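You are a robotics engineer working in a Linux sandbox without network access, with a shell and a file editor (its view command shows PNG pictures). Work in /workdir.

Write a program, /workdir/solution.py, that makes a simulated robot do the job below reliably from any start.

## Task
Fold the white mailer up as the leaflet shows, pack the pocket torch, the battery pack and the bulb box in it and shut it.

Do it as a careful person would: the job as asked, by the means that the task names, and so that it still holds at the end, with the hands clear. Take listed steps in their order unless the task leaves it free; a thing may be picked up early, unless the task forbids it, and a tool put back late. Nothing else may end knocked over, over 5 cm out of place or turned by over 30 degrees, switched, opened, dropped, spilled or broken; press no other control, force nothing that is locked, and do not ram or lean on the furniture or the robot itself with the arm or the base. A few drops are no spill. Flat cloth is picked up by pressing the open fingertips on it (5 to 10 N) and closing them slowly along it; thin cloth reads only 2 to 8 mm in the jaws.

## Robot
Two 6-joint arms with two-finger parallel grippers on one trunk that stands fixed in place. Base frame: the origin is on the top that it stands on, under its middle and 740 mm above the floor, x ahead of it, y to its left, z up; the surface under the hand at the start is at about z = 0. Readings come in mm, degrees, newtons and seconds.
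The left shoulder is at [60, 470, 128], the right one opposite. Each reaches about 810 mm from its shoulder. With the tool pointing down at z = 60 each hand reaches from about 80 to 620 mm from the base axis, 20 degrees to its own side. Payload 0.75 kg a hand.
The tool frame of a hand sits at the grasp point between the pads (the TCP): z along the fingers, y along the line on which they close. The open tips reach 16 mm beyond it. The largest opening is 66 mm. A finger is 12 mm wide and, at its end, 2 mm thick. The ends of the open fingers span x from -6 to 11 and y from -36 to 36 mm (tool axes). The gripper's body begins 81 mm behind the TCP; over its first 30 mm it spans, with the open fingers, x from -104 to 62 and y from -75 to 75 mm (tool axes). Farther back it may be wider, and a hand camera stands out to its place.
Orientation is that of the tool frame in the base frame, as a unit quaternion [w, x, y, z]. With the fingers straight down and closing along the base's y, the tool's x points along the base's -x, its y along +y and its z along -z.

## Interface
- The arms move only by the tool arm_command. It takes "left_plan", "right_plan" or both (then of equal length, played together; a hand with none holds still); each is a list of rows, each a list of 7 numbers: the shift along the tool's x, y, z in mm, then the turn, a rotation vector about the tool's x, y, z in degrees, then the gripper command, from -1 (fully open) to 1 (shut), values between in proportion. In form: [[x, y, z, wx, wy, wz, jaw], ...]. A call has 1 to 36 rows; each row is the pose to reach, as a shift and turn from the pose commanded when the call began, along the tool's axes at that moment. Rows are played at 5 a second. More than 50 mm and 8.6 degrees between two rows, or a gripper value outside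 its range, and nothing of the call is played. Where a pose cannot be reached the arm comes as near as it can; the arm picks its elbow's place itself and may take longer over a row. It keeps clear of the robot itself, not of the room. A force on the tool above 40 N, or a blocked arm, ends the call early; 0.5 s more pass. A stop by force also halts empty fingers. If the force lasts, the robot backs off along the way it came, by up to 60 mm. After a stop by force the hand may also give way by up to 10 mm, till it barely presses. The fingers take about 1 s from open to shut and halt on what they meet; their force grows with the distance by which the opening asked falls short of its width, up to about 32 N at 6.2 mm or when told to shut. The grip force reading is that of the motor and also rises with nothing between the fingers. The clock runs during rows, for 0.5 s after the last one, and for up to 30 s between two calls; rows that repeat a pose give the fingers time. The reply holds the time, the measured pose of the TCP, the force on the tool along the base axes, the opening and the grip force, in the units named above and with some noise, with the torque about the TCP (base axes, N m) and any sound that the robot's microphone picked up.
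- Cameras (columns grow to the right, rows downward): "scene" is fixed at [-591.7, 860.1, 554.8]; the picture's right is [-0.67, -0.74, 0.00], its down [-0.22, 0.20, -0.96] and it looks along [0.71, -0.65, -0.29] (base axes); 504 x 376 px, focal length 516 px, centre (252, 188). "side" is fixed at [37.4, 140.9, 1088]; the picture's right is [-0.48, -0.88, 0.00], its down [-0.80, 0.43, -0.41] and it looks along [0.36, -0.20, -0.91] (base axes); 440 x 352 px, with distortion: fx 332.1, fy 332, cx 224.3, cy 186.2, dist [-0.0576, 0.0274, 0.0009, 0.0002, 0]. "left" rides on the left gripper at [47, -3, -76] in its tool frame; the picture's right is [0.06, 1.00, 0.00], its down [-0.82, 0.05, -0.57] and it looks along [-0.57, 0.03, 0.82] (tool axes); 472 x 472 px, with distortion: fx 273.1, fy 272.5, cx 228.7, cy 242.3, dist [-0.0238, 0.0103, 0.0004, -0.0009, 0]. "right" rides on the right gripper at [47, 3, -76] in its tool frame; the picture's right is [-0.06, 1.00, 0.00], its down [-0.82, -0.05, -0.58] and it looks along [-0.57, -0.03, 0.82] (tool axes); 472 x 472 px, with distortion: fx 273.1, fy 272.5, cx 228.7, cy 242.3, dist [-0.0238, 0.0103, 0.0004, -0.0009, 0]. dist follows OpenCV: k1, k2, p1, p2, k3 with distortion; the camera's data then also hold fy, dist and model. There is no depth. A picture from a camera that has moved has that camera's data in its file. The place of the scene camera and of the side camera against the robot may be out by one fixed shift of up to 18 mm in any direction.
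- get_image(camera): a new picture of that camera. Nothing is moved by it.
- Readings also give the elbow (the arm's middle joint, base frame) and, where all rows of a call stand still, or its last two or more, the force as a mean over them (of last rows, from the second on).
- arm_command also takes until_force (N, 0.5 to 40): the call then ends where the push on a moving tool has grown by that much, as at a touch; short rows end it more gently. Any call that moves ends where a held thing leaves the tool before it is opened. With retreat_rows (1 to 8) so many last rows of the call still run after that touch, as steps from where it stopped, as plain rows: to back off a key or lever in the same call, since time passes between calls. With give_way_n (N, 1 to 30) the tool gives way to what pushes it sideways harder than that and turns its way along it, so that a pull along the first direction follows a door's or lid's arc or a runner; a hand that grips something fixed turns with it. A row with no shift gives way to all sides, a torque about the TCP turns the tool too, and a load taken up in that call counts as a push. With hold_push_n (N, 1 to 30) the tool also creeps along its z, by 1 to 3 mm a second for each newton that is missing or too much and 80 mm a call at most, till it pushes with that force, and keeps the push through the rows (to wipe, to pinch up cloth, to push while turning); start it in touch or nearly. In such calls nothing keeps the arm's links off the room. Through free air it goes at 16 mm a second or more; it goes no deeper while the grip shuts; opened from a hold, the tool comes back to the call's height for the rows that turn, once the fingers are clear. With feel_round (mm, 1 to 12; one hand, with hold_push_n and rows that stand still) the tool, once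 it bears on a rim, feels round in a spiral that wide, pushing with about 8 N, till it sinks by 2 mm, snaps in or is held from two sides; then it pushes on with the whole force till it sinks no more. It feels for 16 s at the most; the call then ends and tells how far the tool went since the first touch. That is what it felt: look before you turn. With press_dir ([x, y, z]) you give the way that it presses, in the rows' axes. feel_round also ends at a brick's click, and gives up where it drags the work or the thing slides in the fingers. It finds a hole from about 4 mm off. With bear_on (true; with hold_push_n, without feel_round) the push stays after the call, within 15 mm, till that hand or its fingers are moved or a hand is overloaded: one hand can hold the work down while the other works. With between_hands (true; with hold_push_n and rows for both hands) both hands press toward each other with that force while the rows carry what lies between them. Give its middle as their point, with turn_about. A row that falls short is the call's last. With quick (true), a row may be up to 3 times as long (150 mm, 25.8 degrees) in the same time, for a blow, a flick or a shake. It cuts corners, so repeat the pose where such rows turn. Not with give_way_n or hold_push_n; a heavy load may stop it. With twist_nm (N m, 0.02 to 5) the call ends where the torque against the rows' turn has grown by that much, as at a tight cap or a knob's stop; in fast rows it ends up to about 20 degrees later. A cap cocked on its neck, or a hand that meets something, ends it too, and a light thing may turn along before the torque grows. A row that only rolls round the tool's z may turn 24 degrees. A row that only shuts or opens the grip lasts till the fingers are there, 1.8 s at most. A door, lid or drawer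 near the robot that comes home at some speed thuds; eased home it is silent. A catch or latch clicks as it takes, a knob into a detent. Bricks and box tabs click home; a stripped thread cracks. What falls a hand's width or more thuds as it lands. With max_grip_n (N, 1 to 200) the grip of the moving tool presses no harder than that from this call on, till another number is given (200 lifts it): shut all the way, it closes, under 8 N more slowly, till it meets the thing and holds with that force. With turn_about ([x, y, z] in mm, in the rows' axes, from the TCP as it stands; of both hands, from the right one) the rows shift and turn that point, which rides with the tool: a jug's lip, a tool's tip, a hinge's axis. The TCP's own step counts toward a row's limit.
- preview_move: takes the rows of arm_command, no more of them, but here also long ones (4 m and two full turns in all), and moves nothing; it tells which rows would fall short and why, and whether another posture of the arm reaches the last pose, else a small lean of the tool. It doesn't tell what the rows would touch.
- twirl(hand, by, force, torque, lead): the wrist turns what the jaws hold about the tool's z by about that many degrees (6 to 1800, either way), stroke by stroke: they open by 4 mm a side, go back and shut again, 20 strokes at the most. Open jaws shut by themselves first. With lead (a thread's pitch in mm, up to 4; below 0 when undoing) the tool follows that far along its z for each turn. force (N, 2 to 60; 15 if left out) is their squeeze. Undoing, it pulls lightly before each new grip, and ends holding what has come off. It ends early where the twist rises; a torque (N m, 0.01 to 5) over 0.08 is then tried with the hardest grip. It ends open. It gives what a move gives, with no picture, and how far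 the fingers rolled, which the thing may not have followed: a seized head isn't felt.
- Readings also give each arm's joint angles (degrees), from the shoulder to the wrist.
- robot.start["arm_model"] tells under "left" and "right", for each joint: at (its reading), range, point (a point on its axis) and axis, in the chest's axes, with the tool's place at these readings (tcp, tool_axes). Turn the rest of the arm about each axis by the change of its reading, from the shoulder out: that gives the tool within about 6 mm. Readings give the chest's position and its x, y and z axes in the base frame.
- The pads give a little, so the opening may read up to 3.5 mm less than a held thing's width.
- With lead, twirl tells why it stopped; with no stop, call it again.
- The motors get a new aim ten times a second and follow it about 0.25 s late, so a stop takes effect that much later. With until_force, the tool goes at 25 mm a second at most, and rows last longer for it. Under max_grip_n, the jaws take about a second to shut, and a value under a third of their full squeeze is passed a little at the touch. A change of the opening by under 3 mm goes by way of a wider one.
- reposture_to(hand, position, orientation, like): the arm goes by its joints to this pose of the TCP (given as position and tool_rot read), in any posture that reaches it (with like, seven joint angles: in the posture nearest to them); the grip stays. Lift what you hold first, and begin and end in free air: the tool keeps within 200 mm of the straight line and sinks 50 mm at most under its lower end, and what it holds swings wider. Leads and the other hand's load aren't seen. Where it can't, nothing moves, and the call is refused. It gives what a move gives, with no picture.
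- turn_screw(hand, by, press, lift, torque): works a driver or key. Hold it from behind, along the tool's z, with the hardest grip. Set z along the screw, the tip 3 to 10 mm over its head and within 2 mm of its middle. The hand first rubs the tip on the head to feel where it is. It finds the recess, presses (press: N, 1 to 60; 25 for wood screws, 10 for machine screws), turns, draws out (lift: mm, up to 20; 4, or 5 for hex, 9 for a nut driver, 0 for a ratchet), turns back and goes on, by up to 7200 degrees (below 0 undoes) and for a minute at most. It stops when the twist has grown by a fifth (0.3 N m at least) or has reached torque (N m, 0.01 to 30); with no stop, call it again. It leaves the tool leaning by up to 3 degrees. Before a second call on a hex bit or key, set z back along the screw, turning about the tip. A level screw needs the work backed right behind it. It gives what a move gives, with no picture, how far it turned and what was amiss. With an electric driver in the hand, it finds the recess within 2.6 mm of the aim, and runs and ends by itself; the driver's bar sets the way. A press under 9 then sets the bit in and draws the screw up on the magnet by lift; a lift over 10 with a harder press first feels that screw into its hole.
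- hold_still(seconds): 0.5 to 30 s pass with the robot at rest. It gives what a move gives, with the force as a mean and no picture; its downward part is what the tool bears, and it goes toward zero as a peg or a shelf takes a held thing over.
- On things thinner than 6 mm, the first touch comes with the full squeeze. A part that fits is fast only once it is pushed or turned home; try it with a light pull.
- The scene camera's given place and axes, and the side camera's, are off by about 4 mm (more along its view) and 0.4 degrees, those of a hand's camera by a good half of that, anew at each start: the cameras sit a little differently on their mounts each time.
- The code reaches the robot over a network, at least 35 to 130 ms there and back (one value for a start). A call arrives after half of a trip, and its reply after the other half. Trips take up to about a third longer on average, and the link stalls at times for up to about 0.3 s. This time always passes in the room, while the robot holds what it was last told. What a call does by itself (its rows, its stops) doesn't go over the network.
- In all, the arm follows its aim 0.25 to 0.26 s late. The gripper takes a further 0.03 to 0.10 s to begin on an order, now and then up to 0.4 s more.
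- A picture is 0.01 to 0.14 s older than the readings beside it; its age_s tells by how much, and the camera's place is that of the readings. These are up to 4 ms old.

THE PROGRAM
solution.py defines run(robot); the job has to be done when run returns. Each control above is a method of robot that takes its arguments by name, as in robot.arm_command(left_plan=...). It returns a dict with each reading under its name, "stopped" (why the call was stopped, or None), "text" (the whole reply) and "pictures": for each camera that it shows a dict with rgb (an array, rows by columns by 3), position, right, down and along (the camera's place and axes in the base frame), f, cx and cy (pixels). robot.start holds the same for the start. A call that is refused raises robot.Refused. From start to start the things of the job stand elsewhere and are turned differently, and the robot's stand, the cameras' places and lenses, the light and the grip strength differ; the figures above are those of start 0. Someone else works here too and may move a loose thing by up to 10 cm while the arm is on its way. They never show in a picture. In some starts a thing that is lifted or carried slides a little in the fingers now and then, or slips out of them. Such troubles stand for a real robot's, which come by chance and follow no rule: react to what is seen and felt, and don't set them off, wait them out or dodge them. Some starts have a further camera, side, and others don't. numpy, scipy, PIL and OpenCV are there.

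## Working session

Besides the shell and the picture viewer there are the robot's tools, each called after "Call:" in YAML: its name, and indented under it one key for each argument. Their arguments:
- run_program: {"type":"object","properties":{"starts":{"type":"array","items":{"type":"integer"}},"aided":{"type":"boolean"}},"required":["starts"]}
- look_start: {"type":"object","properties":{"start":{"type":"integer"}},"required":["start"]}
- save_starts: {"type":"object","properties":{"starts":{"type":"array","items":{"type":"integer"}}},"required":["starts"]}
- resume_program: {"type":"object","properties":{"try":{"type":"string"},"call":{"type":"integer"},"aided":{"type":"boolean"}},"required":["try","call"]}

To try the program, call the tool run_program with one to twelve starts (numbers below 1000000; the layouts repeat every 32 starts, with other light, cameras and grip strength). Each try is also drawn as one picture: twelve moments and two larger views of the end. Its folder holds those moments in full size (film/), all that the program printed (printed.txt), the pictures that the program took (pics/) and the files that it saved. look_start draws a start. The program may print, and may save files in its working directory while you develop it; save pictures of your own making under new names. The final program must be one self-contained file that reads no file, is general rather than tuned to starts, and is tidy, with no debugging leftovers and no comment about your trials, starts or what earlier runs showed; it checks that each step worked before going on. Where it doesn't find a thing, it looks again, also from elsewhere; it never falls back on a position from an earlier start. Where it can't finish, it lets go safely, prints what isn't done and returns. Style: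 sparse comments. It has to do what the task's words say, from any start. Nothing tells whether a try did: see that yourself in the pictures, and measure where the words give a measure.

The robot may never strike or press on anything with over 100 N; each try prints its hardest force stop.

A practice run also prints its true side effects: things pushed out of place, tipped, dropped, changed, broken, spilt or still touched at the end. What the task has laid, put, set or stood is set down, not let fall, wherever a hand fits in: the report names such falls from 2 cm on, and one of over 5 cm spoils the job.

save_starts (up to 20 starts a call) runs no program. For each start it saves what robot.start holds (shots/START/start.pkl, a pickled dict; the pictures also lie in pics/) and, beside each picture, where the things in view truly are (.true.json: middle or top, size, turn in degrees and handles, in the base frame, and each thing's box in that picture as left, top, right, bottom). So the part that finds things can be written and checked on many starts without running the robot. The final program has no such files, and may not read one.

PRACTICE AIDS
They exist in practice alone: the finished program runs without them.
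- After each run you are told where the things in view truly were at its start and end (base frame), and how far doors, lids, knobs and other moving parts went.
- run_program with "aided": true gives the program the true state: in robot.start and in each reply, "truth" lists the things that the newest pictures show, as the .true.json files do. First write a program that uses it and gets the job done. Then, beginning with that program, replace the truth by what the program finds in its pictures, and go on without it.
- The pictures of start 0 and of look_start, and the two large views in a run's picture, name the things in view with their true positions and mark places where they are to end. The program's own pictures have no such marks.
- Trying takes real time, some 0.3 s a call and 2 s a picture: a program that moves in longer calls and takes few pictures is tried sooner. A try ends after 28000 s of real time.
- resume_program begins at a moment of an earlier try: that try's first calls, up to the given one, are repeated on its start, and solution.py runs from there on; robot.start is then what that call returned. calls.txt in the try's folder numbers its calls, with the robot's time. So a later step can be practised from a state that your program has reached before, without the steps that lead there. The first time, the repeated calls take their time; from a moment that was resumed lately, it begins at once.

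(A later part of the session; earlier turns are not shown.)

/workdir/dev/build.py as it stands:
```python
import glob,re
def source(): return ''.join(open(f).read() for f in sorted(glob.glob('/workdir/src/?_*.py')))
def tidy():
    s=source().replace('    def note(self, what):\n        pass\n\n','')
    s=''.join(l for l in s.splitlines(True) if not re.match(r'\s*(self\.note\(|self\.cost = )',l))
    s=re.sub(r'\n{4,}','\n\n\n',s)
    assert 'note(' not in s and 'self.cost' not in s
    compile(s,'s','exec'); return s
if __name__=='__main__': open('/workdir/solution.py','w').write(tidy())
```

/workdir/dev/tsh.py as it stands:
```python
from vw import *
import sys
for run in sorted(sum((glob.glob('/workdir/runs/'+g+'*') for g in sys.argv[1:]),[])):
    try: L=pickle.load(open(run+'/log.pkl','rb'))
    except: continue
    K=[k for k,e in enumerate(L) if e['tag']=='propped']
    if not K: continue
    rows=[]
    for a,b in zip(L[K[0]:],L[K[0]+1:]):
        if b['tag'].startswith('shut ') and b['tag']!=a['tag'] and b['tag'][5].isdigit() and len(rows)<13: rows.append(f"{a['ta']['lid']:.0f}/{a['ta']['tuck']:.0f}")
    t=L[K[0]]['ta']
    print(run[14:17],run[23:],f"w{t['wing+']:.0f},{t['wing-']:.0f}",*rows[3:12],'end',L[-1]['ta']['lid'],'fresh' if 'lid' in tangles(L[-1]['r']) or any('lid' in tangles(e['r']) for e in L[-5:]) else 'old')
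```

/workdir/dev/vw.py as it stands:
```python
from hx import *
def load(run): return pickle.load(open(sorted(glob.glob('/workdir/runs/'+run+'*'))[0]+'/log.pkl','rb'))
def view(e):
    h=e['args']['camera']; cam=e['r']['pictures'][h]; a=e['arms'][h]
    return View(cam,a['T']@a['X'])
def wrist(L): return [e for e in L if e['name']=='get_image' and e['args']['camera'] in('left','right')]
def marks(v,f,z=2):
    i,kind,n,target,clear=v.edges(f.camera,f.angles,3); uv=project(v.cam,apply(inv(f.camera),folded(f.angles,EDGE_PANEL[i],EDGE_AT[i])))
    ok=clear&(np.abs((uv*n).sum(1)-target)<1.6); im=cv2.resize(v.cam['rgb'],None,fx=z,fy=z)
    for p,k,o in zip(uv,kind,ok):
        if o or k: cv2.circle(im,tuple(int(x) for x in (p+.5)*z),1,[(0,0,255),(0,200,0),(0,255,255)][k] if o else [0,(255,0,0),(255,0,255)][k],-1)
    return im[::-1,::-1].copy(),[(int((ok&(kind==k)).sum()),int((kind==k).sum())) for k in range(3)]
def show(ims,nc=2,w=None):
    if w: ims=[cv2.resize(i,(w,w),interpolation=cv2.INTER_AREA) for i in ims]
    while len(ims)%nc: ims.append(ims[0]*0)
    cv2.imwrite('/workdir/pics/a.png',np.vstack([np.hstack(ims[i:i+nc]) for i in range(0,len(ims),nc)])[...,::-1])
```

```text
truly, at the end (base frame, mm): white mailer middle [318.0, 42.0, 2.0], turned 88.0 degrees; pocket torch middle [290.0, 54.0, 12.0], turned 88.0 degrees; white mailer inside top [314.0, 42.0, 3.0], turned 88.0 degrees; battery pack middle [339.0, 64.0, 11.0], turned 84.0 degrees; bulb box middle [331.0, 3.0, 11.0], turned 179.0 degrees; reflector cup middle [328.0, 360.0, 12.0], turned -90.0 degrees; lens disc middle [408.0, 360.0, 9.0], turned -90.0 degrees; reflector cup middle [328.0, 435.0, 12.0], turned -90.0 degrees; reflector cup middle [328.0, 285.0, 12.0], turned -90.0 degrees; lens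 disc middle [408.0, 435.0, 9.0], turned -90.0 degrees; lamp module middle [258.0, 360.0, 8.0], turned -90.0 degrees; lens disc middle [408.0, 285.0, 9.0], turned -90.0 degrees; lamp module middle [258.0, 435.0, 8.0], turned -90.0 degrees; alloy thumb nut middle [483.0, 380.0, 9.0], turned 90.0 degrees; lamp module middle [258.0, 285.0, 8.0], turned -90.0 degrees; switch cap middle [488.0, 285.0, 8.0], turned -90.0 degrees
truly, parts that move: white mailer back wall turns from 90 (shut) to 0 (open) degrees: -0 at the start, -0.1 to 145.5 on the way, 91.2 at the end; white mailer right back ear turns from 90 (shut) to 0 (open) degrees: 0 at the start, -21.2 to 141.8 on the way, 89.5 at the end; white mailer right outer wall turns from 90 (shut) to 0 (open) degrees: -0 at the start, -0.2 to 90.4 on the way, 89.6 at the end; white mailer right wall top turns from 90 (shut) to 0 (open) degrees: 0 at the start, -0.6 to 96.7 on the way, 80.5 at the end; white mailer lid turns from 90 (shut) to 0 (open) degrees: -0 at the start, -5.3 to 91.4 on the way, 91.4 at the end; white mailer front wall turns from 90 (shut) to 0 (open) degrees: 0 at the start, 0 to 149.3 on the way, 89.1 at the end; white mailer right lid wing turns from 90 (shut) to 0 (open) degrees: 0 at the start, -1.2 to 164.6 on the way, 94.3 at the end; white mailer left back ear turns from 90 (shut) to 0 (open) degrees: 0 at the start, -21.2 to 150.8 on the way, 89.5 at the end
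At laying the blank ready: stopped in row 31 (right hand): the force on the tool passed its limit at 40 N (the readings are from after the stop); the commanded pose is now the measured one
The mailer is folded, packed and shut.

start 526: the program ran to its end; ended at 1288 s after 784 calls; force stops 1, the hardest at 42 N; side effects: none; picture: runs/088_start526/film.png
truly, at the start (base frame, mm): white mailer middle [251.0, -169.0, 2.0], turned -141.0 degrees; pocket torch middle [318.0, 127.0, 9.0], turned 62.0 degrees; white mailer inside top [254.0, -172.0, 3.0], turned -141.0 degrees; battery pack middle [216.0, -424.0, 8.0], turned 125.0 degrees; bulb box middle [493.0, -443.0, 8.0], turned 96.0 degrees; lens disc middle [408.0, 435.0, 9.0], turned -90.0 degrees; reflector cup middle [328.0, 435.0, 12.0], turned -90.0 degrees; driver block middle [503.0, 440.0, 13.0], turned -90.0 degrees; lens disc middle [408.0, 360.0, 9.0], turned -90.0 degrees; alloy thumb nut middle [483.0, 380.0, 9.0], turned 90.0 degrees; reflector cup middle [328.0, 360.0, 12.0], turned -90.0 degrees; lamp module middle [258.0, 435.0, 8.0], turned -90.0 degrees; lamp module middle [258.0, 360.0, 8.0], turned -90.0 degrees; lens disc middle [408.0, 285.0, 9.0], turned -90.0 degrees; alloy thumb nut middle [533.0, 335.0, 9.0], turned 90.0 degrees; reflector cup middle [328.0, 285.0, 12.0], turned -90.0 degrees
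truly, at the end (base frame, mm): white mailer middle [310.0, 45.0, 2.0], turned 87.0 degrees; pocket torch middle [283.0, 55.0, 12.0], turned 87.0 degrees; white mailer inside top [306.0, 46.0, 3.0], turned 87.0 degrees; battery pack middle [326.0, 69.0, 11.0], turned 85.0 degrees; bulb box middle [321.0, 6.0, 11.0], turned 178.0 degrees; reflector cup middle [328.0, 360.0, 12.0], turned -90.0 degrees; reflector cup middle [328.0, 435.0, 12.0], turned -90.0 degrees; lens disc middle [408.0, 360.0, 9.0], turned -90.0 degrees; lens disc middle [408.0, 435.0, 9.0], turned -90.0 degrees; lamp module middle [258.0, 360.0, 8.0], turned -90.0 degrees; reflector cup middle [328.0, 285.0, 12.0], turned -90.0 degrees; lamp module middle [258.0, 435.0, 8.0], turned -90.0 degrees; lens disc middle [408.0, 285.0, 9.0], turned -90.0 degrees; lamp module middle [258.0, 285.0, 8.0], turned -90.0 degrees; alloy thumb nut middle [483.0, 380.0, 9.0], turned 90.0 degrees; driver block middle [503.0, 440.0, 13.0], turned -90.0 degrees
truly, parts that move: white mailer back wall turns from 90 (shut) to 0 (open) degrees: -0 at the start, -0 to 145.8 on the way, 91.2 at the end; white mailer right back ear turns from 90 (shut) to 0 (open) degrees: 0 at the start, -22 to 143 on the way, 89.5 at the end; white mailer right outer wall turns from 90 (shut) to 0 (open) degrees: -0 at the start, -0.2 to 90.4 on the way, 89.6 at the end; white mailer lid turns from 90 (shut) to 0 (open) degrees: -0 at the start, -9.4 to 91.4 on the way, 91.4 at the end; white mailer right lid wing turns from 90 (shut) to 0 (open) degrees: 0 at the start, 0 to 164.6 on the way, 94.5 at the end; white mailer right wall top turns from 90 (shut) to 0 (open) degrees: 0 at the start, -0.9 to 98.1 on the way, 81.3 at the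 end; white mailer front wall turns from 90 (shut) to 0 (open) degrees: 0 at the start, 0 to 147.3 on the way, 89.1 at the end; white mailer left outer wall turns from 90 (shut) to 0 (open) degrees: -0 at the start, -0.1 to 90.4 on the way, 89.6 at the end
At laying the blank ready: a move fell short
At laying the blank ready: stopped in row 5 (right hand): the force on the tool passed its limit at 42 N (the readings are from after the stop); the commanded pose is now the measured one
The mailer is folded, packed and shut.

start 544: the program ran to its end; ended at 1277 s after 777 calls; force stops 0; side effects: none; picture: runs/088_start544/film.png
truly, at the start (base frame, mm): white mailer middle [230.0, -232.0, 2.0], turned -92.0 degrees; pocket torch middle [424.0, 51.0, 9.0], turned 81.0 degrees; white mailer inside top [234.0, -233.0, 3.0], turned -92.0 degrees; battery pack middle [329.0, -509.0, 8.0], turned -26.0 degrees; bulb box middle [358.0, -428.0, 8.0], turned 8.0 degrees; lens disc middle [408.0, 435.0, 9.0], turned -90.0 degrees; reflector cup middle [328.0, 435.0, 12.0], turned -90.0 degrees; driver block middle [503.0, 440.0, 13.0], turned -90.0 degrees; lens disc middle [408.0, 360.0, 9.0], turned -90.0 degrees; alloy thumb nut middle [483.0, 380.0, 9.0], turned 90.0 degrees; reflector cup middle [328.0, 360.0, 12.0], turned -90.0 degrees; lamp module middle [258.0, 435.0, 8.0], turned -90.0 degrees; lamp module middle [258.0, 360.0, 8.0], turned -90.0 degrees; lens disc middle [408.0, 285.0, 9.0], turned -90.0 degrees; alloy thumb nut middle [533.0, 335.0, 9.0], turned 90.0 degrees; reflector cup middle [328.0, 285.0, 12.0], turned -90.0 degrees
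truly, at the end (base frame, mm): white mailer middle [308.0, 51.0, 2.0], turned 88.0 degrees; pocket torch middle [280.0, 65.0, 12.0], turned 88.0 degrees; white mailer inside top [304.0, 51.0, 3.0], turned 88.0 degrees; battery pack middle [324.0, 73.0, 11.0], turned -91.0 degrees; bulb box middle [320.0, 10.0, 11.0], turned -3.0 degrees; reflector cup middle [328.0, 360.0, 12.0], turned -90.0 degrees; reflector cup middle [328.0, 435.0, 12.0], turned -90.0 degrees; lens disc middle [408.0, 360.0, 9.0], turned -90.0 degrees; lens disc middle [408.0, 435.0, 9.0], turned -90.0 degrees; lamp module middle [258.0, 360.0, 8.0], turned -90.0 degrees; lamp module middle [258.0, 435.0, 8.0], turned -90.0 degrees; reflector cup middle [328.0, 285.0, 12.0], turned -90.0 degrees; lens disc middle [408.0, 285.0, 9.0], turned -90.0 degrees; lamp module middle [258.0, 285.0, 8.0], turned -90.0 degrees; alloy thumb nut middle [483.0, 380.0, 9.0], turned 90.0 degrees; driver block middle [503.0, 440.0, 13.0], turned -90.0 degrees
truly, parts that move: white mailer back wall turns from 90 (shut) to 0 (open) degrees: -0 at the start, -0.1 to 144.4 on the way, 91.2 at the end; white mailer right back ear turns from 90 (shut) to 0 (open) degrees: 0 at the start, -18.5 to 142.2 on the way, 89.5 at the end; white mailer right outer wall turns from 90 (shut) to 0 (open) degrees: -0 at the start, -0.1 to 90.4 on the way, 89.6 at the end; white mailer front wall turns from 90 (shut) to 0 (open) degrees: 0 at the start, 0 to 147.1 on the way, 89.1 at the end; white mailer lid turns from 90 (shut) to 0 (open) degrees: -0 at the start, -4.6 to 91.4 on the way, 91.4 at the end; white mailer left back ear turns from 90 (shut) to 0 (open) degrees: 0 at the start, -18.5 to 151.7 on the way, 89.5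 at the end; white mailer right wall top turns from 90 (shut) to 0 (open) degrees: 0 at the start, -0.5 to 96.6 on the way, 80.9 at the end; white mailer left outer wall turns from 90 (shut) to 0 (open) degrees: -0 at the start, -0.1 to 90.4 on the way, 89.6 at the end
The mailer is folded, packed and shut.

start 416: the program ran to its end; ended at 1220 s after 745 calls; force stops 0; side effects: none; picture: runs/088_start416/film.png
truly, at the start (base frame, mm): white mailer middle [230.0, -233.0, 2.0], turned -92.0 degrees; pocket torch middle [424.0, 51.0, 9.0], turned 81.0 degrees; white mailer inside top [234.0, -233.0, 3.0], turned -92.0 degrees; battery pack middle [329.0, -509.0, 8.0], turned -26.0 degrees; bulb box middle [358.0, -428.0, 8.0], turned 8.0 degrees; white mailer left inner wall middle [238.0, -44.0, 2.0], turned to 0.0 degrees (shut 90.0, open 0.0); white mailer left wall top middle [236.0, -78.0, 2.0], turned to 0.0 degrees (shut 90.0, open 0.0); white mailer left outer wall middle [235.0, -113.0, 2.0], turned to -0.0 degrees (shut 90.0, open 0.0); white mailer left back ear middle [317.0, -128.0, 2.0], turned to 0.0 degrees (shut 90.0, open 0.0); white mailer left front ear middle [152.0, -121.0, 2.0], turned to -0.0 degrees (shut 90.0, open 0.0); white mailer left lid wing middle [400.0, -140.0, 2.0], turned to 0.0 degrees (shut 90.0, open 0.0); white mailer right back ear middle [307.0, -344.0, 2.0], turned to 0.0 degrees (shut 90.0, open 0.0); white mailer right wall top middle [223.0, -387.0, 2.0], turned to 0.0 degrees (shut 90.0, open 0.0); white mailer right lid wing middle [392.0, -340.0, 2.0], turned to 0.0 degrees (shut 90.0, open 0.0); white mailer right inner wall middle [221.0, -421.0, 2.0], turned to 0.0 degrees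 (shut 90.0, open 0.0); white mailer right outer wall middle [224.0, -352.0, 2.0], turned to -0.0 degrees (shut 90.0, open 0.0)
truly, at the end (base frame, mm): white mailer middle [310.0, 53.0, 2.0], turned 90.0 degrees; pocket torch middle [282.0, 60.0, 12.0], turned 90.0 degrees; battery pack middle [328.0, 76.0, 11.0], turned -87.0 degrees; bulb box middle [327.0, 14.0, 11.0], turned -1.0 degrees; lens disc middle [408.0, 360.0, 9.0], turned -90.0 degrees; reflector cup middle [328.0, 285.0, 12.0], turned -90.0 degrees; lens disc middle [408.0, 285.0, 9.0], turned -90.0 degrees; alloy thumb nut middle [483.0, 380.0, 9.0], turned 90.0 degrees; switch cap middle [488.0, 285.0, 8.0], turned -90.0 degrees; alloy thumb nut middle [533.0, 335.0, 9.0], turned 90.0 degrees; white mailer right wall top middle [310.0, 138.0, 65.0], turned to 81.0 degrees (shut 90.0, open 0.0); white mailer right outer wall middle [310.0, 141.0, 33.0], turned to 89.6 degrees (shut 90.0, open 0.0); white mailer right front ear middle [340.0, 138.0, 32.0], turned to 89.5 degrees (shut 90.0, open 0.0); white mailer right inner wall middle [310.0, 134.0, 35.0], turned to 98.3 degrees (shut 90.0, open 0.0); white mailer right lid wing middle [309.0, 128.0, 39.0], turned to 94.5 degrees (shut 90.0, open 0.0); white mailer right back ear middle [281.0, 138.0, 31.0], turned to 89.5 degrees (shut 90.0, open 0.0)
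truly, parts that move: white mailer left inner wall turns from 90 (shut) to 0 (open) degrees: 0 at the start, 0 to 110.1 on the way, 97.5 at the end; white mailer left wall top turns from 90 (shut) to 0 (open) degrees: 0 at the start, -1 to 98.1 on the way, 81.7 at the end; white mailer left outer wall turns from 90 (shut) to 0 (open) degrees: -0 at the start, -0.1 to 90.4 on the way, 89.6 at the end; white mailer left back ear turns from 90 (shut) to 0 (open) degrees: 0 at the start, -22.2 to 152.2 on the way, 89.5 at the end; white mailer left front ear turns from 90 (shut) to 0 (open) degrees: -0 at the start, -36 to 149 on the way, 89.5 at the end; white mailer left lid wing turns from 90 (shut) to 0 (open) degrees: 0 at the start, -0.7 to 164.3 on the way, 94.2 at the end; white mailer right back ear turns from 90 (shut) to 0 (open) degrees: 0 at the start, -22.2 to 148.7 on the way, 89.5 at the end; white mailer right wall top turns from 90 (shut) to 0 (open) degrees: 0 at the start, -0.7 to 97.4 on the way, 81 at the end
The mailer is folded, packed and shut.

start 423: the program ran to its end; ended at 1251 s after 750 calls; force stops 0; side effects: none; picture: runs/088_start423/film.png
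truly, at the start (base frame, mm): white mailer middle [253.0, -169.0, 2.0], turned -102.0 degrees; pocket torch middle [201.0, 99.0, 9.0], turned -114.0 degrees; white mailer inside top [257.0, -170.0, 3.0], turned -102.0 degrees; battery pack middle [318.0, -445.0, 8.0], turned 100.0 degrees; bulb box middle [537.0, -446.0, 8.0], turned -146.0 degrees; lens disc middle [408.0, 435.0, 9.0], turned -90.0 degrees; reflector cup middle [328.0, 435.0, 12.0], turned -90.0 degrees; driver block middle [503.0, 440.0, 13.0], turned -90.0 degrees; lens disc middle [408.0, 360.0, 9.0], turned -90.0 degrees; alloy thumb nut middle [483.0, 380.0, 9.0], turned 90.0 degrees; reflector cup middle [328.0, 360.0, 12.0], turned -90.0 degrees; lamp module middle [258.0, 435.0, 8.0], turned -90.0 degrees; white mailer right inner wall middle [215.0, -354.0, 2.0], turned to 0.0 degrees (shut 90.0, open 0.0); white mailer right back ear middle [312.0, -292.0, 2.0], turned to 0.0 degrees (shut 90.0, open 0.0); white mailer right wall top middle [222.0, -320.0, 2.0], turned to 0.0 degrees (shut 90.0, open 0.0); white mailer right lid wing middle [396.0, -301.0, 2.0], turned to 0.0 degrees (shut 90.0, open 0.0)
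truly, at the end (base frame, mm): white mailer middle [287.0, 56.0, 2.0], turned 87.0 degrees; pocket torch middle [259.0, 73.0, 12.0], turned -94.0 degrees; white mailer inside top [283.0, 57.0, 3.0], turned 87.0 degrees; battery pack middle [308.0, 78.0, 11.0], turned 84.0 degrees; bulb box middle [294.0, 16.0, 11.0], turned -4.0 degrees; reflector cup middle [328.0, 360.0, 12.0], turned -90.0 degrees; reflector cup middle [328.0, 435.0, 12.0], turned -90.0 degrees; lens disc middle [408.0, 360.0, 9.0], turned -90.0 degrees; lens disc middle [408.0, 435.0, 9.0], turned -90.0 degrees; lamp module middle [258.0, 360.0, 8.0], turned -90.0 degrees; reflector cup middle [328.0, 285.0, 12.0], turned -90.0 degrees; lamp module middle [258.0, 435.0, 8.0], turned -90.0 degrees; lens disc middle [408.0, 285.0, 9.0], turned -90.0 degrees; alloy thumb nut middle [483.0, 380.0, 9.0], turned 90.0 degrees; lamp module middle [258.0, 285.0, 8.0], turned -90.0 degrees; driver block middle [503.0, 440.0, 13.0], turned -90.0 degrees
truly, parts that move: white mailer right inner wall turns from 90 (shut) to 0 (open) degrees: 0 at the start, 0 to 110.3 on the way, 98.2 at the end; white mailer right back ear turns from 90 (shut) to 0 (open) degrees: 0 at the start, -18.5 to 143 on the way, 89.5 at the end; white mailer right wall top turns from 90 (shut) to 0 (open) degrees: 0 at the start, -0.4 to 97.7 on the way, 81.1 at the end; white mailer right lid wing turns from 90 (shut) to 0 (open) degrees: 0 at the start, -0.6 to 167.1 on the way, 95.3 at the end; white mailer right outer wall turns from 90 (shut) to 0 (open) degrees: -0 at the start, -0.2 to 90.4 on the way, 89.6 at the end; white mailer back wall turns from 90 (shut) to 0 (open) degrees: -0 at the start, -0 to 144.5 on the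 way, 91.2 at the end; white mailer right front ear turns from 90 (shut) to 0 (open) degrees: -0 at the start, -27.2 to 155.1 on the way, 89.5 at the end; white mailer front wall turns from 90 (shut) to 0 (open) degrees: 0 at the start, 0 to 146.2 on the way, 89.1 at the end
At the right ears: an ear does not stay in
The mailer is folded, packed and shut.

start 297: the program ran to its end; ended at 1158 s after 681 calls; force stops 0; side effects: none; picture: runs/088_start297/film.png
truly, at the start (base frame, mm): white mailer middle [174.0, -313.0, 2.0], turned -5.0 degrees; pocket torch middle [318.0, 93.0, 9.0], turned -18.0 degrees; white mailer inside top [175.0, -309.0, 3.0], turned -5.0 degrees; battery pack middle [334.0, -423.0, 8.0], turned -133.0 degrees; bulb box middle [426.0, -397.0, 8.0], turned 92.0 degrees; driver block middle [453.0, 440.0, 13.0], turned -90.0 degrees; lens disc middle [358.0, 435.0, 9.0], turned -90.0 degrees; white mailer right front ear middle [274.0, -405.0, 2.0], turned to -0.0 degrees (shut 90.0, open 0.0); alloy thumb nut middle [433.0, 380.0, 9.0], turned 90.0 degrees; lens disc middle [358.0, 360.0, 9.0], turned -90.0 degrees; reflector cup middle [278.0, 435.0, 12.0], turned -90.0 degrees; white mailer right outer wall middle [294.0, -324.0, 2.0], turned to -0.0 degrees (shut 90.0, open 0.0); white mailer right wall top middle [329.0, -327.0, 2.0], turned to 0.0 degrees (shut 90.0, open 0.0); white mailer front wall middle [167.0, -396.0, 2.0], turned to 0.0 degrees (shut 90.0, open 0.0); alloy thumb nut middle [483.0, 335.0, 9.0], turned 90.0 degrees; white mailer right inner wall middle [363.0, -331.0, 2.0], turned to 0.0 degrees (shut 90.0, open 0.0)
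truly, at the end (base frame, mm): white mailer middle [298.0, 50.0, 2.0], turned 86.0 degrees; pocket torch middle [274.0, 66.0, 12.0], turned -94.0 degrees; white mailer inside top [294.0, 50.0, 3.0], turned 86.0 degrees; battery pack middle [317.0, 72.0, 11.0], turned 85.0 degrees; bulb box middle [309.0, 10.0, 11.0], turned 175.0 degrees; lens disc middle [358.0, 360.0, 9.0], turned -90.0 degrees; lens disc middle [358.0, 435.0, 9.0], turned -90.0 degrees; reflector cup middle [278.0, 360.0, 12.0], turned -90.0 degrees; alloy thumb nut middle [433.0, 380.0, 9.0], turned 90.0 degrees; reflector cup middle [278.0, 435.0, 12.0], turned -90.0 degrees; lens disc middle [358.0, 285.0, 9.0], turned -90.0 degrees; reflector cup middle [278.0, 285.0, 12.0], turned -90.0 degrees; driver block middle [453.0, 440.0, 13.0], turned -90.0 degrees; switch cap middle [438.0, 285.0, 8.0], turned -90.0 degrees; lamp module middle [208.0, 360.0, 8.0], turned -90.0 degrees; alloy thumb nut middle [483.0, 335.0, 9.0], turned 90.0 degrees
truly, parts that move: white mailer right front ear turns from 90 (shut) to 0 (open) degrees: -0 at the start, -44.5 to 148.3 on the way, 89.5 at the end; white mailer right outer wall turns from 90 (shut) to 0 (open) degrees: -0 at the start, -0.1 to 90.4 on the way, 89.6 at the end; white mailer right wall top turns from 90 (shut) to 0 (open) degrees: 0 at the start, -0.5 to 97 on the way, 80.7 at the end; white mailer front wall turns from 90 (shut) to 0 (open) degrees: 0 at the start, 0 to 151 on the way, 89.1 at the end; white mailer right inner wall turns from 90 (shut) to 0 (open) degrees: 0 at the start, 0 to 110.8 on the way, 98.6 at the end; white mailer back wall turns from 90 (shut) to 0 (open) degrees: -0 at the start, -0 to 144.5 on the way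, 91.2 at the end; white mailer lid turns from 90 (shut) to 0 (open) degrees: -0 at the start, -10.6 to 91.4 on the way, 91.4 at the end; white mailer left back ear turns from 90 (shut) to 0 (open) degrees: 0 at the start, -18.5 to 154 on the way, 89.5 at the end
The mailer is folded, packed and shut.

start 218: the program ran to its end; ended at 1183 s after 757 calls; force stops 0; side effects: none; picture: runs/088_start218/film.png
truly, at the start (base frame, mm): white mailer middle [319.0, -171.0, 2.0], turned -83.0 degrees; pocket torch middle [246.0, 139.0, 9.0], turned -173.0 degrees; white mailer inside top [323.0, -170.0, 3.0], turned -83.0 degrees; battery pack middle [437.0, -363.0, 8.0], turned -59.0 degrees; bulb box middle [536.0, -498.0, 8.0], turned -103.0 degrees; lens disc middle [408.0, 435.0, 9.0], turned -90.0 degrees; reflector cup middle [328.0, 435.0, 12.0], turned -90.0 degrees; white mailer right wall top middle [337.0, -325.0, 2.0], turned to 0.0 degrees (shut 90.0, open 0.0); driver block middle [503.0, 440.0, 13.0], turned -90.0 degrees; white mailer right inner wall middle [341.0, -359.0, 2.0], turned to 0.0 degrees (shut 90.0, open 0.0); white mailer right outer wall middle [333.0, -290.0, 2.0], turned to -0.0 degrees (shut 90.0, open 0.0); lens disc middle [408.0, 360.0, 9.0], turned -90.0 degrees; white mailer right front ear middle [249.0, -288.0, 2.0], turned to -0.0 degrees (shut 90.0, open 0.0); alloy thumb nut middle [483.0, 380.0, 9.0], turned 90.0 degrees; reflector cup middle [328.0, 360.0, 12.0], turned -90.0 degrees; white mailer right back ear middle [413.0, -268.0, 2.0], turned to 0.0 degrees (shut 90.0, open 0.0)
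truly, at the end (base frame, mm): white mailer middle [311.0, 40.0, 2.0], turned 89.0 degrees; pocket torch middle [283.0, 52.0, 12.0], turned -91.0 degrees; white mailer inside top [307.0, 40.0, 3.0], turned 89.0 degrees; battery pack middle [331.0, 65.0, 11.0], turned -89.0 degrees; bulb box middle [325.0, 1.0, 11.0], turned -1.0 degrees; reflector cup middle [328.0, 360.0, 12.0], turned -90.0 degrees; reflector cup middle [328.0, 435.0, 12.0], turned -90.0 degrees; lens disc middle [408.0, 360.0, 9.0], turned -90.0 degrees; lens disc middle [408.0, 435.0, 9.0], turned -90.0 degrees; reflector cup middle [328.0, 285.0, 12.0], turned -90.0 degrees; lamp module middle [258.0, 360.0, 8.0], turned -90.0 degrees; lens disc middle [408.0, 285.0, 9.0], turned -90.0 degrees; lamp module middle [258.0, 285.0, 8.0], turned -90.0 degrees; alloy thumb nut middle [483.0, 380.0, 9.0], turned 90.0 degrees; driver block middle [503.0, 440.0, 13.0], turned -90.0 degrees; switch cap middle [488.0, 285.0, 8.0], turned -90.0 degrees
truly, parts that move: white mailer right wall top turns from 90 (shut) to 0 (open) degrees: 0 at the start, -0.5 to 96.6 on the way, 80.1 at the end; white mailer right inner wall turns from 90 (shut) to 0 (open) degrees: 0 at the start, 0 to 110.9 on the way, 99.2 at the end; white mailer right outer wall turns from 90 (shut) to 0 (open) degrees: -0 at the start, -0.1 to 90.4 on the way, 89.6 at the end; white mailer right front ear turns from 90 (shut) to 0 (open) degrees: -0 at the start, -44.2 to 151.6 on the way, 89.5 at the end; white mailer right back ear turns from 90 (shut) to 0 (open) degrees: 0 at the start, -20.6 to 145.2 on the way, 89.5 at the end; white mailer back wall turns from 90 (shut) to 0 (open) degrees: -0 at the start, -0 to 145.3 on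 the way, 91.2 at the end; white mailer front wall turns from 90 (shut) to 0 (open) degrees: 0 at the start, 0 to 150.9 on the way, 88.9 at the end; white mailer left outer wall turns from 90 (shut) to 0 (open) degrees: -0 at the start, -0.1 to 90.4 on the way, 89.6 at the end
At the right wing: the right hand cannot reach [ 227. -135.  172.]
The mailer is folded, packed and shut.

start 220: the program ran to its end; ended at 1288 s after 797 calls; force stops 0; side effects: none; picture: runs/088_start220/film.png
truly, at the start (base frame, mm): white mailer middle [305.0, -141.0, 2.0], turned 84.0 degrees; pocket torch middle [304.0, 148.0, 9.0], turned -122.0 degrees; white mailer inside top [301.0, -141.0, 3.0], turned 84.0 degrees; battery pack middle [341.0, -513.0, 8.0], turned -179.0 degrees; bulb box middle [391.0, -394.0, 8.0], turned 62.0 degrees; white mailer right outer wall middle [319.0, -22.0, 2.0], turned to -0.0 degrees (shut 90.0, open 0.0); white mailer right wall top middle [322.0, 13.0, 2.0], turned to 0.0 degrees (shut 90.0, open 0.0); white mailer right back ear middle [235.0, -25.0, 2.0], turned to 0.0 degrees (shut 90.0, open 0.0); white mailer right inner wall middle [326.0, 47.0, 2.0], turned to 0.0 degrees (shut 90.0, open 0.0); white mailer right front ear middle [399.0, -43.0, 2.0], turned to -0.0 degrees (shut 90.0, open 0.0); white mailer right lid wing middle [151.0, -23.0, 2.0], turned to 0.0 degrees (shut 90.0, open 0.0); white mailer back wall middle [222.0, -132.0, 2.0], turned to -0.0 degrees (shut 90.0, open 0.0); white mailer front wall middle [388.0, -150.0, 2.0], turned to 0.0 degrees (shut 90.0, open 0.0); white mailer left inner wall middle [284.0, -329.0, 2.0], turned to 0.0 degrees (shut 90.0, open 0.0); white mailer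 lid middle [140.0, -123.0, 2.0], turned to -0.0 degrees (shut 90.0, open 0.0); white mailer left wall top middle [288.0, -295.0, 2.0], turned to 0.0 degrees (shut 90.0, open 0.0)
truly, at the end (base frame, mm): white mailer middle [307.0, 45.0, 2.0], turned 85.0 degrees; pocket torch middle [280.0, 61.0, 12.0], turned -95.0 degrees; white mailer inside top [303.0, 46.0, 3.0], turned 85.0 degrees; battery pack middle [329.0, 70.0, 11.0], turned 83.0 degrees; bulb box middle [319.0, 1.0, 11.0], turned 174.0 degrees; reflector cup middle [328.0, 360.0, 12.0], turned -90.0 degrees; reflector cup middle [328.0, 435.0, 12.0], turned -90.0 degrees; lens disc middle [408.0, 360.0, 9.0], turned -90.0 degrees; lens disc middle [408.0, 435.0, 9.0], turned -90.0 degrees; reflector cup middle [328.0, 285.0, 12.0], turned -90.0 degrees; lens disc middle [408.0, 285.0, 9.0], turned -90.0 degrees; alloy thumb nut middle [483.0, 380.0, 9.0], turned 90.0 degrees; driver block middle [503.0, 440.0, 13.0], turned -90.0 degrees; switch cap middle [488.0, 285.0, 8.0], turned -90.0 degrees; alloy thumb nut middle [533.0, 335.0, 9.0], turned 90.0 degrees; white mailer right wall top middle [315.0, 130.0, 65.0], turned to 80.7 degrees (shut 90.0, open 0.0)
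truly, parts that move: white mailer right outer wall turns from 90 (shut) to 0 (open) degrees: -0 at the start, -0.1 to 90.4 on the way, 89.6 at the end; white mailer right wall top turns from 90 (shut) to 0 (open) degrees: 0 at the start, -0.8 to 98.1 on the way, 80.7 at the end; white mailer right back ear turns from 90 (shut) to 0 (open) degrees: 0 at the start, -18.9 to 147 on the way, 89.5 at the end; white mailer right inner wall turns from 90 (shut) to 0 (open) degrees: 0 at the start, 0 to 100.3 on the way, 98.6 at the end; white mailer right front ear turns from 90 (shut) to 0 (open) degrees: -0 at the start, -27.9 to 155.4 on the way, 89.5 at the end; white mailer right lid wing turns from 90 (shut) to 0 (open) degrees: 0 at the start, -1 to 164 on the way, 95.4 at the end; white mailer back wall turns from 90 (shut) to 0 (open) degrees: -0 at the start, -0.1 to 144.6 on the way, 91.2 at the end; white mailer front wall turns from 90 (shut) to 0 (open) degrees: 0 at the start, 0 to 146.8 on the way, 89.1 at the end
At shutting: the lid does not stay shut
At shutting: the lid does not stay shut
The mailer is folded, packed and shut.

start 533: the program ran to its end; ended at 1198 s after 768 calls; force stops 0; side effects: none; picture: runs/088_start533/film.png
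truly, at the start (base frame, mm): white mailer middle [176.0, -196.0, 2.0], turned -96.0 degrees; pocket torch middle [297.0, 142.0, 9.0], turned -131.0 degrees; white mailer inside top [180.0, -196.0, 3.0], turned -96.0 degrees; battery pack middle [424.0, -351.0, 8.0], turned 49.0 degrees; bulb box middle [308.0, -428.0, 8.0], turned -13.0 degrees; driver block middle [453.0, 440.0, 13.0], turned -90.0 degrees; lens disc middle [358.0, 435.0, 9.0], turned -90.0 degrees; alloy thumb nut middle [433.0, 380.0, 9.0], turned 90.0 degrees; lens disc middle [358.0, 360.0, 9.0], turned -90.0 degrees; reflector cup middle [278.0, 435.0, 12.0], turned -90.0 degrees; white mailer right lid wing middle [331.0, -313.0, 2.0], turned to 0.0 degrees (shut 90.0, open 0.0); alloy thumb nut middle [483.0, 335.0, 9.0], turned 90.0 degrees; reflector cup middle [278.0, 360.0, 12.0], turned -90.0 degrees; white mailer right back ear middle [247.0, -312.0, 2.0], turned to 0.0 degrees (shut 90.0, open 0.0); lens disc middle [358.0, 285.0, 9.0], turned -90.0 degrees; switch cap middle [438.0, 285.0, 8.0], turned -90.0 degrees
truly, at the end (base frame, mm): white mailer middle [315.0, 50.0, 2.0], turned 90.0 degrees; pocket torch middle [291.0, 66.0, 12.0], turned -90.0 degrees; white mailer inside top [311.0, 50.0, 3.0], turned 90.0 degrees; battery pack middle [338.0, 72.0, 11.0], turned 86.0 degrees; bulb box middle [332.0, 9.0, 11.0], turned -1.0 degrees; lens disc middle [358.0, 360.0, 9.0], turned -90.0 degrees; lens disc middle [358.0, 435.0, 9.0], turned -90.0 degrees; reflector cup middle [278.0, 360.0, 12.0], turned -90.0 degrees; reflector cup middle [278.0, 435.0, 12.0], turned -90.0 degrees; alloy thumb nut middle [433.0, 380.0, 9.0], turned 90.0 degrees; lens disc middle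 [358.0, 285.0, 9.0], turned -90.0 degrees; reflector cup middle [278.0, 285.0, 12.0], turned -90.0 degrees; driver block middle [453.0, 440.0, 13.0], turned -90.0 degrees; lamp module middle [208.0, 360.0, 8.0], turned -90.0 degrees; switch cap middle [438.0, 285.0, 8.0], turned -90.0 degrees; lamp module middle [208.0, 435.0, 8.0], turned -90.0 degrees
truly, parts that move: white mailer right lid wing turns from 90 (shut) to 0 (open) degrees: 0 at the start, -1.7 to 164.7 on the way, 95.3 at the end; white mailer right back ear turns from 90 (shut) to 0 (open) degrees: 0 at the start, -13.2 to 146.7 on the way, 89.5 at the end; white mailer right outer wall turns from 90 (shut) to 0 (open) degrees: -0 at the start, -0.1 to 90.4 on the way, 89.6 at the end; white mailer back wall turns from 90 (shut) to 0 (open) degrees: -0 at the start, -0 to 142.5 on the way, 91.2 at the end; white mailer lid turns from 90 (shut) to 0 (open) degrees: -0 at the start, -10.3 to 91.4 on the way, 91.4 at the end; white mailer left back ear turns from 90 (shut) to 0 (open) degrees: 0 at the start, -13.2 to 153.3 on the way, 89.5 at the end; white mailer front wall turns from 90 (shut) to 0 (open) degrees: 0 at the start, 0 to 147.4 on the way, 86.7 at the end; white mailer right wall top turns from 90 (shut) to 0 (open) degrees: 0 at the start, -1 to 92.7 on the way, 79.6 at the end
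The mailer is folded, packed and shut.
```

```bash
cd /workdir; python3 dev/build.py; cmp solution.py bak/solution_088.py && echo same; cd dev; sed -i "s/'tuck':126/'tuck':122/" ah.py; python3 ah.py 088; python3 tsh.py 088; grep -n -A60 "STEP shutting" ../runs/088_start220/dbg.txt | cut -c1-170
```

```text
same
088 218  -5/ +4:108:36  -3/ +4:112:37  -1/ +4:115:45  -2/ +3:114:53  -3/ +2:116:61  -3/ -0:116:65  -3/ -0:114:69 end 91.4
088 220  -5/ +5:104:39  -4/ +5:106:39  -2/ +5:110:50  -4/ +4:105:58  -7/ -1:102:58  -9/ -9:102:58  -9/-15:104:58 end 91.4
088 297 -10/ +6:95:42  -6/ +5:106:42  -3/ +6:113:55  -4/ +6:111:63  -5/ +5:108:69  -6/ +3:108:74  -5/ +4:108:79 end 91.4
088 416  -5/ +6:104:42  -5/ +6:105:42  -2/ +4:112:51  -1/ +2:112:55  -2/ +2:108:62  -2/ +3:108:69  -5/ +2:105:73 end 91.4
088 423  -5/ +2:111:27  -3/ +0:116:29  -1/ +4:116:43  -2/ +3:115:52  -4/ +1:115:58  -2/ +0:117:63  -2/ +1:118:69 end 91.4
088 515  -5/ +5:107:41  -4/ +4:112:41  -2/ +3:116:49  +3/ +0:123:52  -1/ +1:112:60  -2/ -0:116:66  -2/ +1:112:71 end 91.4
088 526  -7/ +5:109:39  -3/ +4:118:39  +4/ +2:127:42  +2/ +2:124:51  -4/ -0:120:58  -2/ +0:116:64  -3/ +2:114:70 end 91.4
088 533  -7/ +6:104:35  -8/ +7:103:36  +1/ +2:118:44  +2/ +3:119:55  -2/ +1:114:61  -2/ +1:114:66  -2/ +2:114:72 end 91.4
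088 537  -8/ +7:102:43  -5/ +5:112:43  -3/ +3:117:53  -2/ +4:115:56  -1/ +2:118:62  -0/ +2:119:68  -1/ +2:114:71 end 91.4
088 538  -6/ +4:104:38  -4/ +3:110:39  -3/ +4:116:49  -2/ +3:114:54  -0/ +1:119:60  +2/ -1:133:66  -1/ +1:118:71 end 91.4
088 544  -3/ +5:115:36  -3/ +5:115:36  -2/ +3:117:46  -2/ +4:116:54  -4/ +1:115:60  -1/ -1:119:65  -1/ +1:119:71 end 91.4
088 547  -5/ +5:113:39  -3/ +4:120:39  -0/ +0:123:42  +0/ -1:125:50  -3/ +0:118:60  -1/ -0:121:65  -1/ +0:121:70 end 91.4
088 218 w96,96 35/94 35/108 35/112 44/115 52/114 60/116 64/116 68/114 73/102 end 91.4 fresh
088 220 w96,96 37/88 38/104 38/106 49/110 56/105 57/102 57/102 56/104 78/62 end 91.4 fresh
088 297 w96,95 40/86 40/95 41/106 54/113 62/111 68/108 72/108 78/108 80/98 end 91.4 fresh
088 416 w95,94 41/88 41/104 41/105 50/112 53/112 61/108 68/108 72/105 74/102 end 91.4 fresh
088 423 w95,95 24/99 26/111 28/116 42/116 50/115 57/115 62/117 68/118 72/103 end 91.4 fresh
088 515 w94,95 39/91 40/107 40/112 48/116 51/123 59/112 64/116 70/112 74/102 end 91.4 fresh
088 526 w95,97 37/94 38/109 38/118 41/127 50/124 56/120 63/116 69/114 74/102 end 91.4 fresh
088 533 w96,97 34/100 33/104 34/103 43/118 54/119 59/114 65/114 70/114 72/101 end 91.4 fresh
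088 537 w95,95 41/86 42/102 42/112 52/117 55/115 61/118 67/119 70/114 74/101 end 91.4 fresh
088 538 w97,95 37/89 37/104 37/110 48/116 53/114 59/119 65/133 69/118 73/102 end 91.4 fresh
088 544 w96,96 34/100 34/115 34/115 44/117 53/116 59/115 64/119 70/119 74/102 end 91.4 fresh
088 547 w97,96 37/99 38/113 38/120 41/123 49/125 59/118 63/121 69/121 76/101 end 91.4 fresh
253:653 STEP shutting: M(0,8,-1) r(-121,6,233) e(0,-2,1) F(2,-1,-1) clock 1028
254-655 look 255 0.87 0.00 0.01 lid~28: M(0,8,-1)
255-655 work [ 20  45 180] cost 6: M(0,8,-1)
256-660 look 71 0.65 0.00 0.15 : M(-1,6,-1)
257-661 propped: M(-1,6,-1) l(-1,60,32) e(-1,0,0) F(5,1,2)
258-663 look 252 0.86 0.00 0.01 lid~27 tuck~57: M(0,7,-1)
259-663 work [  0 -90  30] cost 2: M(0,7,-1)
260-666 look 110 0.90 0.00 0.05 : M(-1,9,-1)
261-667 shut 1 w31.9: M(-1,9,-1) r(0,-13,161) e(0,1,2) F(1,0,2)
262-668 shut 2 w41.3: lid=31 tuck=67 M(-1,11,-1) r(-1,-12,146) e(-1,-4,2) F(4,-3,1)
263-669 shut 3 w43.1: tuck=80 M(-1,12,-1) r(-2,-9,138) e(-2,-8,5) F(7,-7,3)
264-670 shut 4 w42.1: lid=37 tuck=88 M(-1,12,-1) r(-2,-5,131) e(-3,-13,7) F(7,-8,3)
265-671 shut 5 w39.1: tuck=104 M(-1,12,-1) r(-2,-2,126) e(-4,-17,8) F(7,-8,4)
266-672 shut 6 w39.1: tuck=106 M(-1,12,-1) r(-1,-1,126) e(-4,-17,9) F(6,-7,4)
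267-674 shut 7 w39.0: lid=49 tuck=110 M(-1,12,-1) r(-2,-11,112) e(-4,-15,7) F(-5,1,3)
268-675 shut 8 w38.6: lid=56 tuck=105 M(-1,12,-1) r(-2,-20,102) e(-3,-12,7) F(-6,2,2)
269-676 shut 9 w42.3: tuck=102 M(-1,12,-1) r(-1,-22,97) e(-3,-13,12) F(-8,3,5)
270-677 shut 10 w41.9: M(-1,12,-1) r(0,-24,97) e(-2,-15,23) F(-8,1,12)
271-679 shut 11 w43.4: front=91 tuck=104 M(0,12,-1) r(2,-25,95) e(-1,-17,36) F(-10,1,19)
272-680 shut 12 w62.8: i-=97 lid=78 tuck=62 M(3,9,-1) r(2,-37,72) e(3,4,2) F(8,-6,2)
273-681 shut 13 w62.4: M(1,4,0) r(0,-41,74) e(3,4,2) F(9,-5,2)
274-682 shut 14 w62.7: lid=82 M(0,2,0) r(-1,-45,71) e(3,4,3) F(9,-4,3)
275-683 shut 15 w62.8: lid=85 tuck=60 M(0,2,0) r(0,-45,66) e(3,4,7) F(-8,7,3)
276-684 shut 16 w62.8: tuck=56 M(0,2,0) r(0,-45,63) e(3,4,10) F(-8,7,5)
277-686 above 5.6: tuck=45 M(1,1,0) r(1,-46,62) e(4,2,9) F(-3,4,11)
278-691 shut done: lid=73 tuck=57 M(-1,0,0) l(327,-15,172) e(0,0,2) F(-2,-1,-2)
279-695 look 136 0.59 0.01 0.25 lid~52: lid=54 tuck=59 M(0,7,0)
280-697 look 169 0.66 0.00 0.19 lid~54: M(0,8,0)
281-698 TROUBLE the lid does not stay shut: M(0,8,0) r(-42,59,275) e(1,-1,-2) F(2,-3,-1)
282:701 STEP shutting: M(0,8,0) r(-42,60,277) e(1,-1,0) F(2,-2,-1) clock 1115
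283-703 look 264 0.76 0.00 0.00 lid~53 tuck~60: M(1,9,0)
284-703 work [ 0 45  0] cost 2: M(1,9,0)
285-708 look 87 0.67 0.00 0.25 : i+=99 M(1,7,0)
286-709 propped: M(1,7,0) l(2,58,31) e(2,-2,-1) F(1,2,2)
287-711 look 285 0.75 0.00 0.00 lid~54 tuck~59: M(1,9,0)
288-711 work [ 0 90 45] cost 1: M(1,9,0)
289-715 look 149 0.78 0.00 0.01 : M(0,8,0)
290-716 shut 1 w33.0: M(0,8,0) r(2,-48,120) e(2,0,0) F(1,-1,4)
291-717 shut 2 w41.1: lid=58 tuck=65 M(0,8,0) r(0,-32,116) e(0,-1,-3) F(6,-4,-1)
292-718 shut 3 w42.5: lid=66 M(0,8,0) r(0,-25,111) e(0,-3,-2) F(4,-3,0)
293-719 shut 4 w40.9: lid=69 tuck=62 M(0,8,0) r(-1,-23,109) e(0,-8,0) F(6,-6,0)
294-720 shut 5 w39.2: M(0,8,0) t2 r(-3,-22,108) e(-2,-14,3) F(6,-9,2)
295-721 shut 6 w39.2: lid=74 M(-1,9,0) t4 r(-4,-20,106) e(-4,-19,3) F(5,-9,2)
296-723 shut 7 w39.0: lid=76 M(-1,9,0) t7 r(-2,-17,106) e(-4,-21,4) F(5,-10,1)
297-724 shut 8 w39.0: lid=80 M(-1,9,0) t10 r(-2,-14,106) e(-4,-20,7) F(1,-4,5)
298-725 shut 9 w43.0: lid=85 tuck=59 M(-1,12,-1) t5 r(-4,-19,90) e(-5,-22,5) F(-5,-2,3)
299-726 shut 10 w43.1: M(-1,15,-1) r(-4,-23,83) e(-5,-27,6) F(-4,-3,2)
300-728 shut 11 w43.0: tuck=54 M(-1,15,-1) r(-3,-25,85) e(-4,-33,14) F(-4,-4,6)
301-729 shut 12 w62.6: lid=76 tuck=60 M(0,10,0) r(-3,-39,76) e(0,-5,1) F(6,-5,-1)
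302-730 shut 13 w62.6: lid=81 M(0,10,0) r(0,-37,73) e(2,2,0) F(5,-5,0)
303-731 shut 14 w62.4: lid=84 M(0,10,0) r(0,-40,71) e(3,3,2) F(2,-1,3)
304-732 shut 15 w62.8: lid=86 tuck=57 M(0,10,0) r(-1,-45,67) e(3,0,8) F(-5,5,5)
305-733 shut 16 w62.7: tuck=55 M(0,10,0) r(0,-45,65) e(5,0,11) F(-4,4,6)
306-735 above 7.1: tuck=43 M(0,10,0) r(2,-46,64) e(6,-1,10) F(-2,2,11)
307-740 shut done: lid=74 tuck=50 M(0,10,0) l(334,4,170) e(0,0,0) F(-2,-4,1)
308-744 look 135 0.61 0.01 0.23 lid~58: lid=54 tuck=55 M(1,7,0)
309-746 look 227 0.71 0.00 0.15 lid~54: M(0,8,0)
310-747 TROUBLE the lid does not stay shut: M(0,8,0) r(-34,49,278) e(2,0,-3) F(1,-1,-3)
311:750 STEP shutting: M(0,8,0) r(-34,49,280) e(2,0,0) F(1,-1,-2) clock 1203
312-752 look 281 0.77 0.00 0.00 lid~50 tuck~59: M(1,10,0)
313-752 work [20 55  0] cost -1: M(1,10,0)
314-755 look 77 0.72 0.00 0.22 : M(2,7,-1)
315-756 propped: M(2,7,-1) l(0,59,33) e(0,-1,1) F(5,1,2)
316-758 look 170 0.89 0.00 0.00 lid~52 tuck~57: M(0,9,-1)
317-758 work [ 0 90 30] cost 0: M(0,9,-1)
318-763 look 150 0.85 0.00 0.01 : M(-1,8,-1)
319-764 shut 1 w31.9: tuck=57 M(-1,8,-1) r(0,-48,121) e(0,1,-1) F(9,-7,1)
320-765 shut 2 w41.3: tuck=67 M(-1,8,-1) r(-1,-35,117) e(0,-4,-3) F(8,-7,2)
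321-766 shut 3 w43.1: tuck=81 M(-1,8,-1) r(-1,-29,113) e(-1,-9,-1) F(8,-8,1)
322-767 shut 4 w41.0: tuck=97 M(-1,8,-1) r(-1,-23,110) e(-2,-13,1) F(8,-9,1)
323-768 shut 5 w39.3: tuck=108 M(-3,10,-1) t1 r(-2,-17,107) e(-4,-15,1) F(3,-6,1)
324-769 shut 6 w39.3: M(-3,10,-1) t1 r(-3,-17,106) e(-3,-16,1) F(7,-9,2)
325-771 shut 7 w39.3: lid=56 tuck=111 M(-3,10,-1) t2 r(-3,-15,105) e(-3,-17,1) F(7,-9,1)
326-772 shut 8 w39.2: M(-3,10,-1) t2 r(-3,-15,105) e(-3,-13,2) F(-7,1,1)
327-773 shut 9 w41.5: lid=63 M(-3,11,-1) t1 r(-3,-19,94) e(-3,-13,4) F(-6,1,1)
328-774 shut 10 w41.6: lid=69 M(-3,11,-1) r(-4,-22,85) e(-3,-16,3) F(-6,0,1)
329-776 shut 11 w41.7: lid=74 M(-4,11,-1) r(-4,-22,79) e(-4,-16,3) F(-6,2,0)
330-777 shut 12 w62.3: lid=77 tuck=101 M(-3,10,-1) r(-2,-37,75) e(1,0,-3) F(8,-7,-1)
331-778 shut 13 w62.3: M(-3,9,-1) r(-2,-39,77) e(1,2,-1) F(7,-4,0)
332-779 shut 14 w62.6: lid=79 tuck=99 M(-1,7,-1) r(0,-43,76) e(3,2,4) F(5,-3,3)
333-780 shut 15 w62.5: front=89 lid=86 tuck=94 M(-1,7,-1) r(1,-44,66) e(5,2,6) F(-4,4,2)
334-781 shut 16 w62.5: lid=91 tuck=89 M(-3,6,-1) r(-1,-44,59) e(2,2,4) F(-5,5,2)
335-783 above 0.7: M(-3,6,-1) r(-2,-44,57) e(2,2,3) F(0,2,8)
336-788 shut done: M(-4,6,-1) l(332,-1,170) e(0,0,0) F(-1,-1,-3)
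337-792 look 222 0.84 0.00 0.00 lid~88: M(0,7,0)
```

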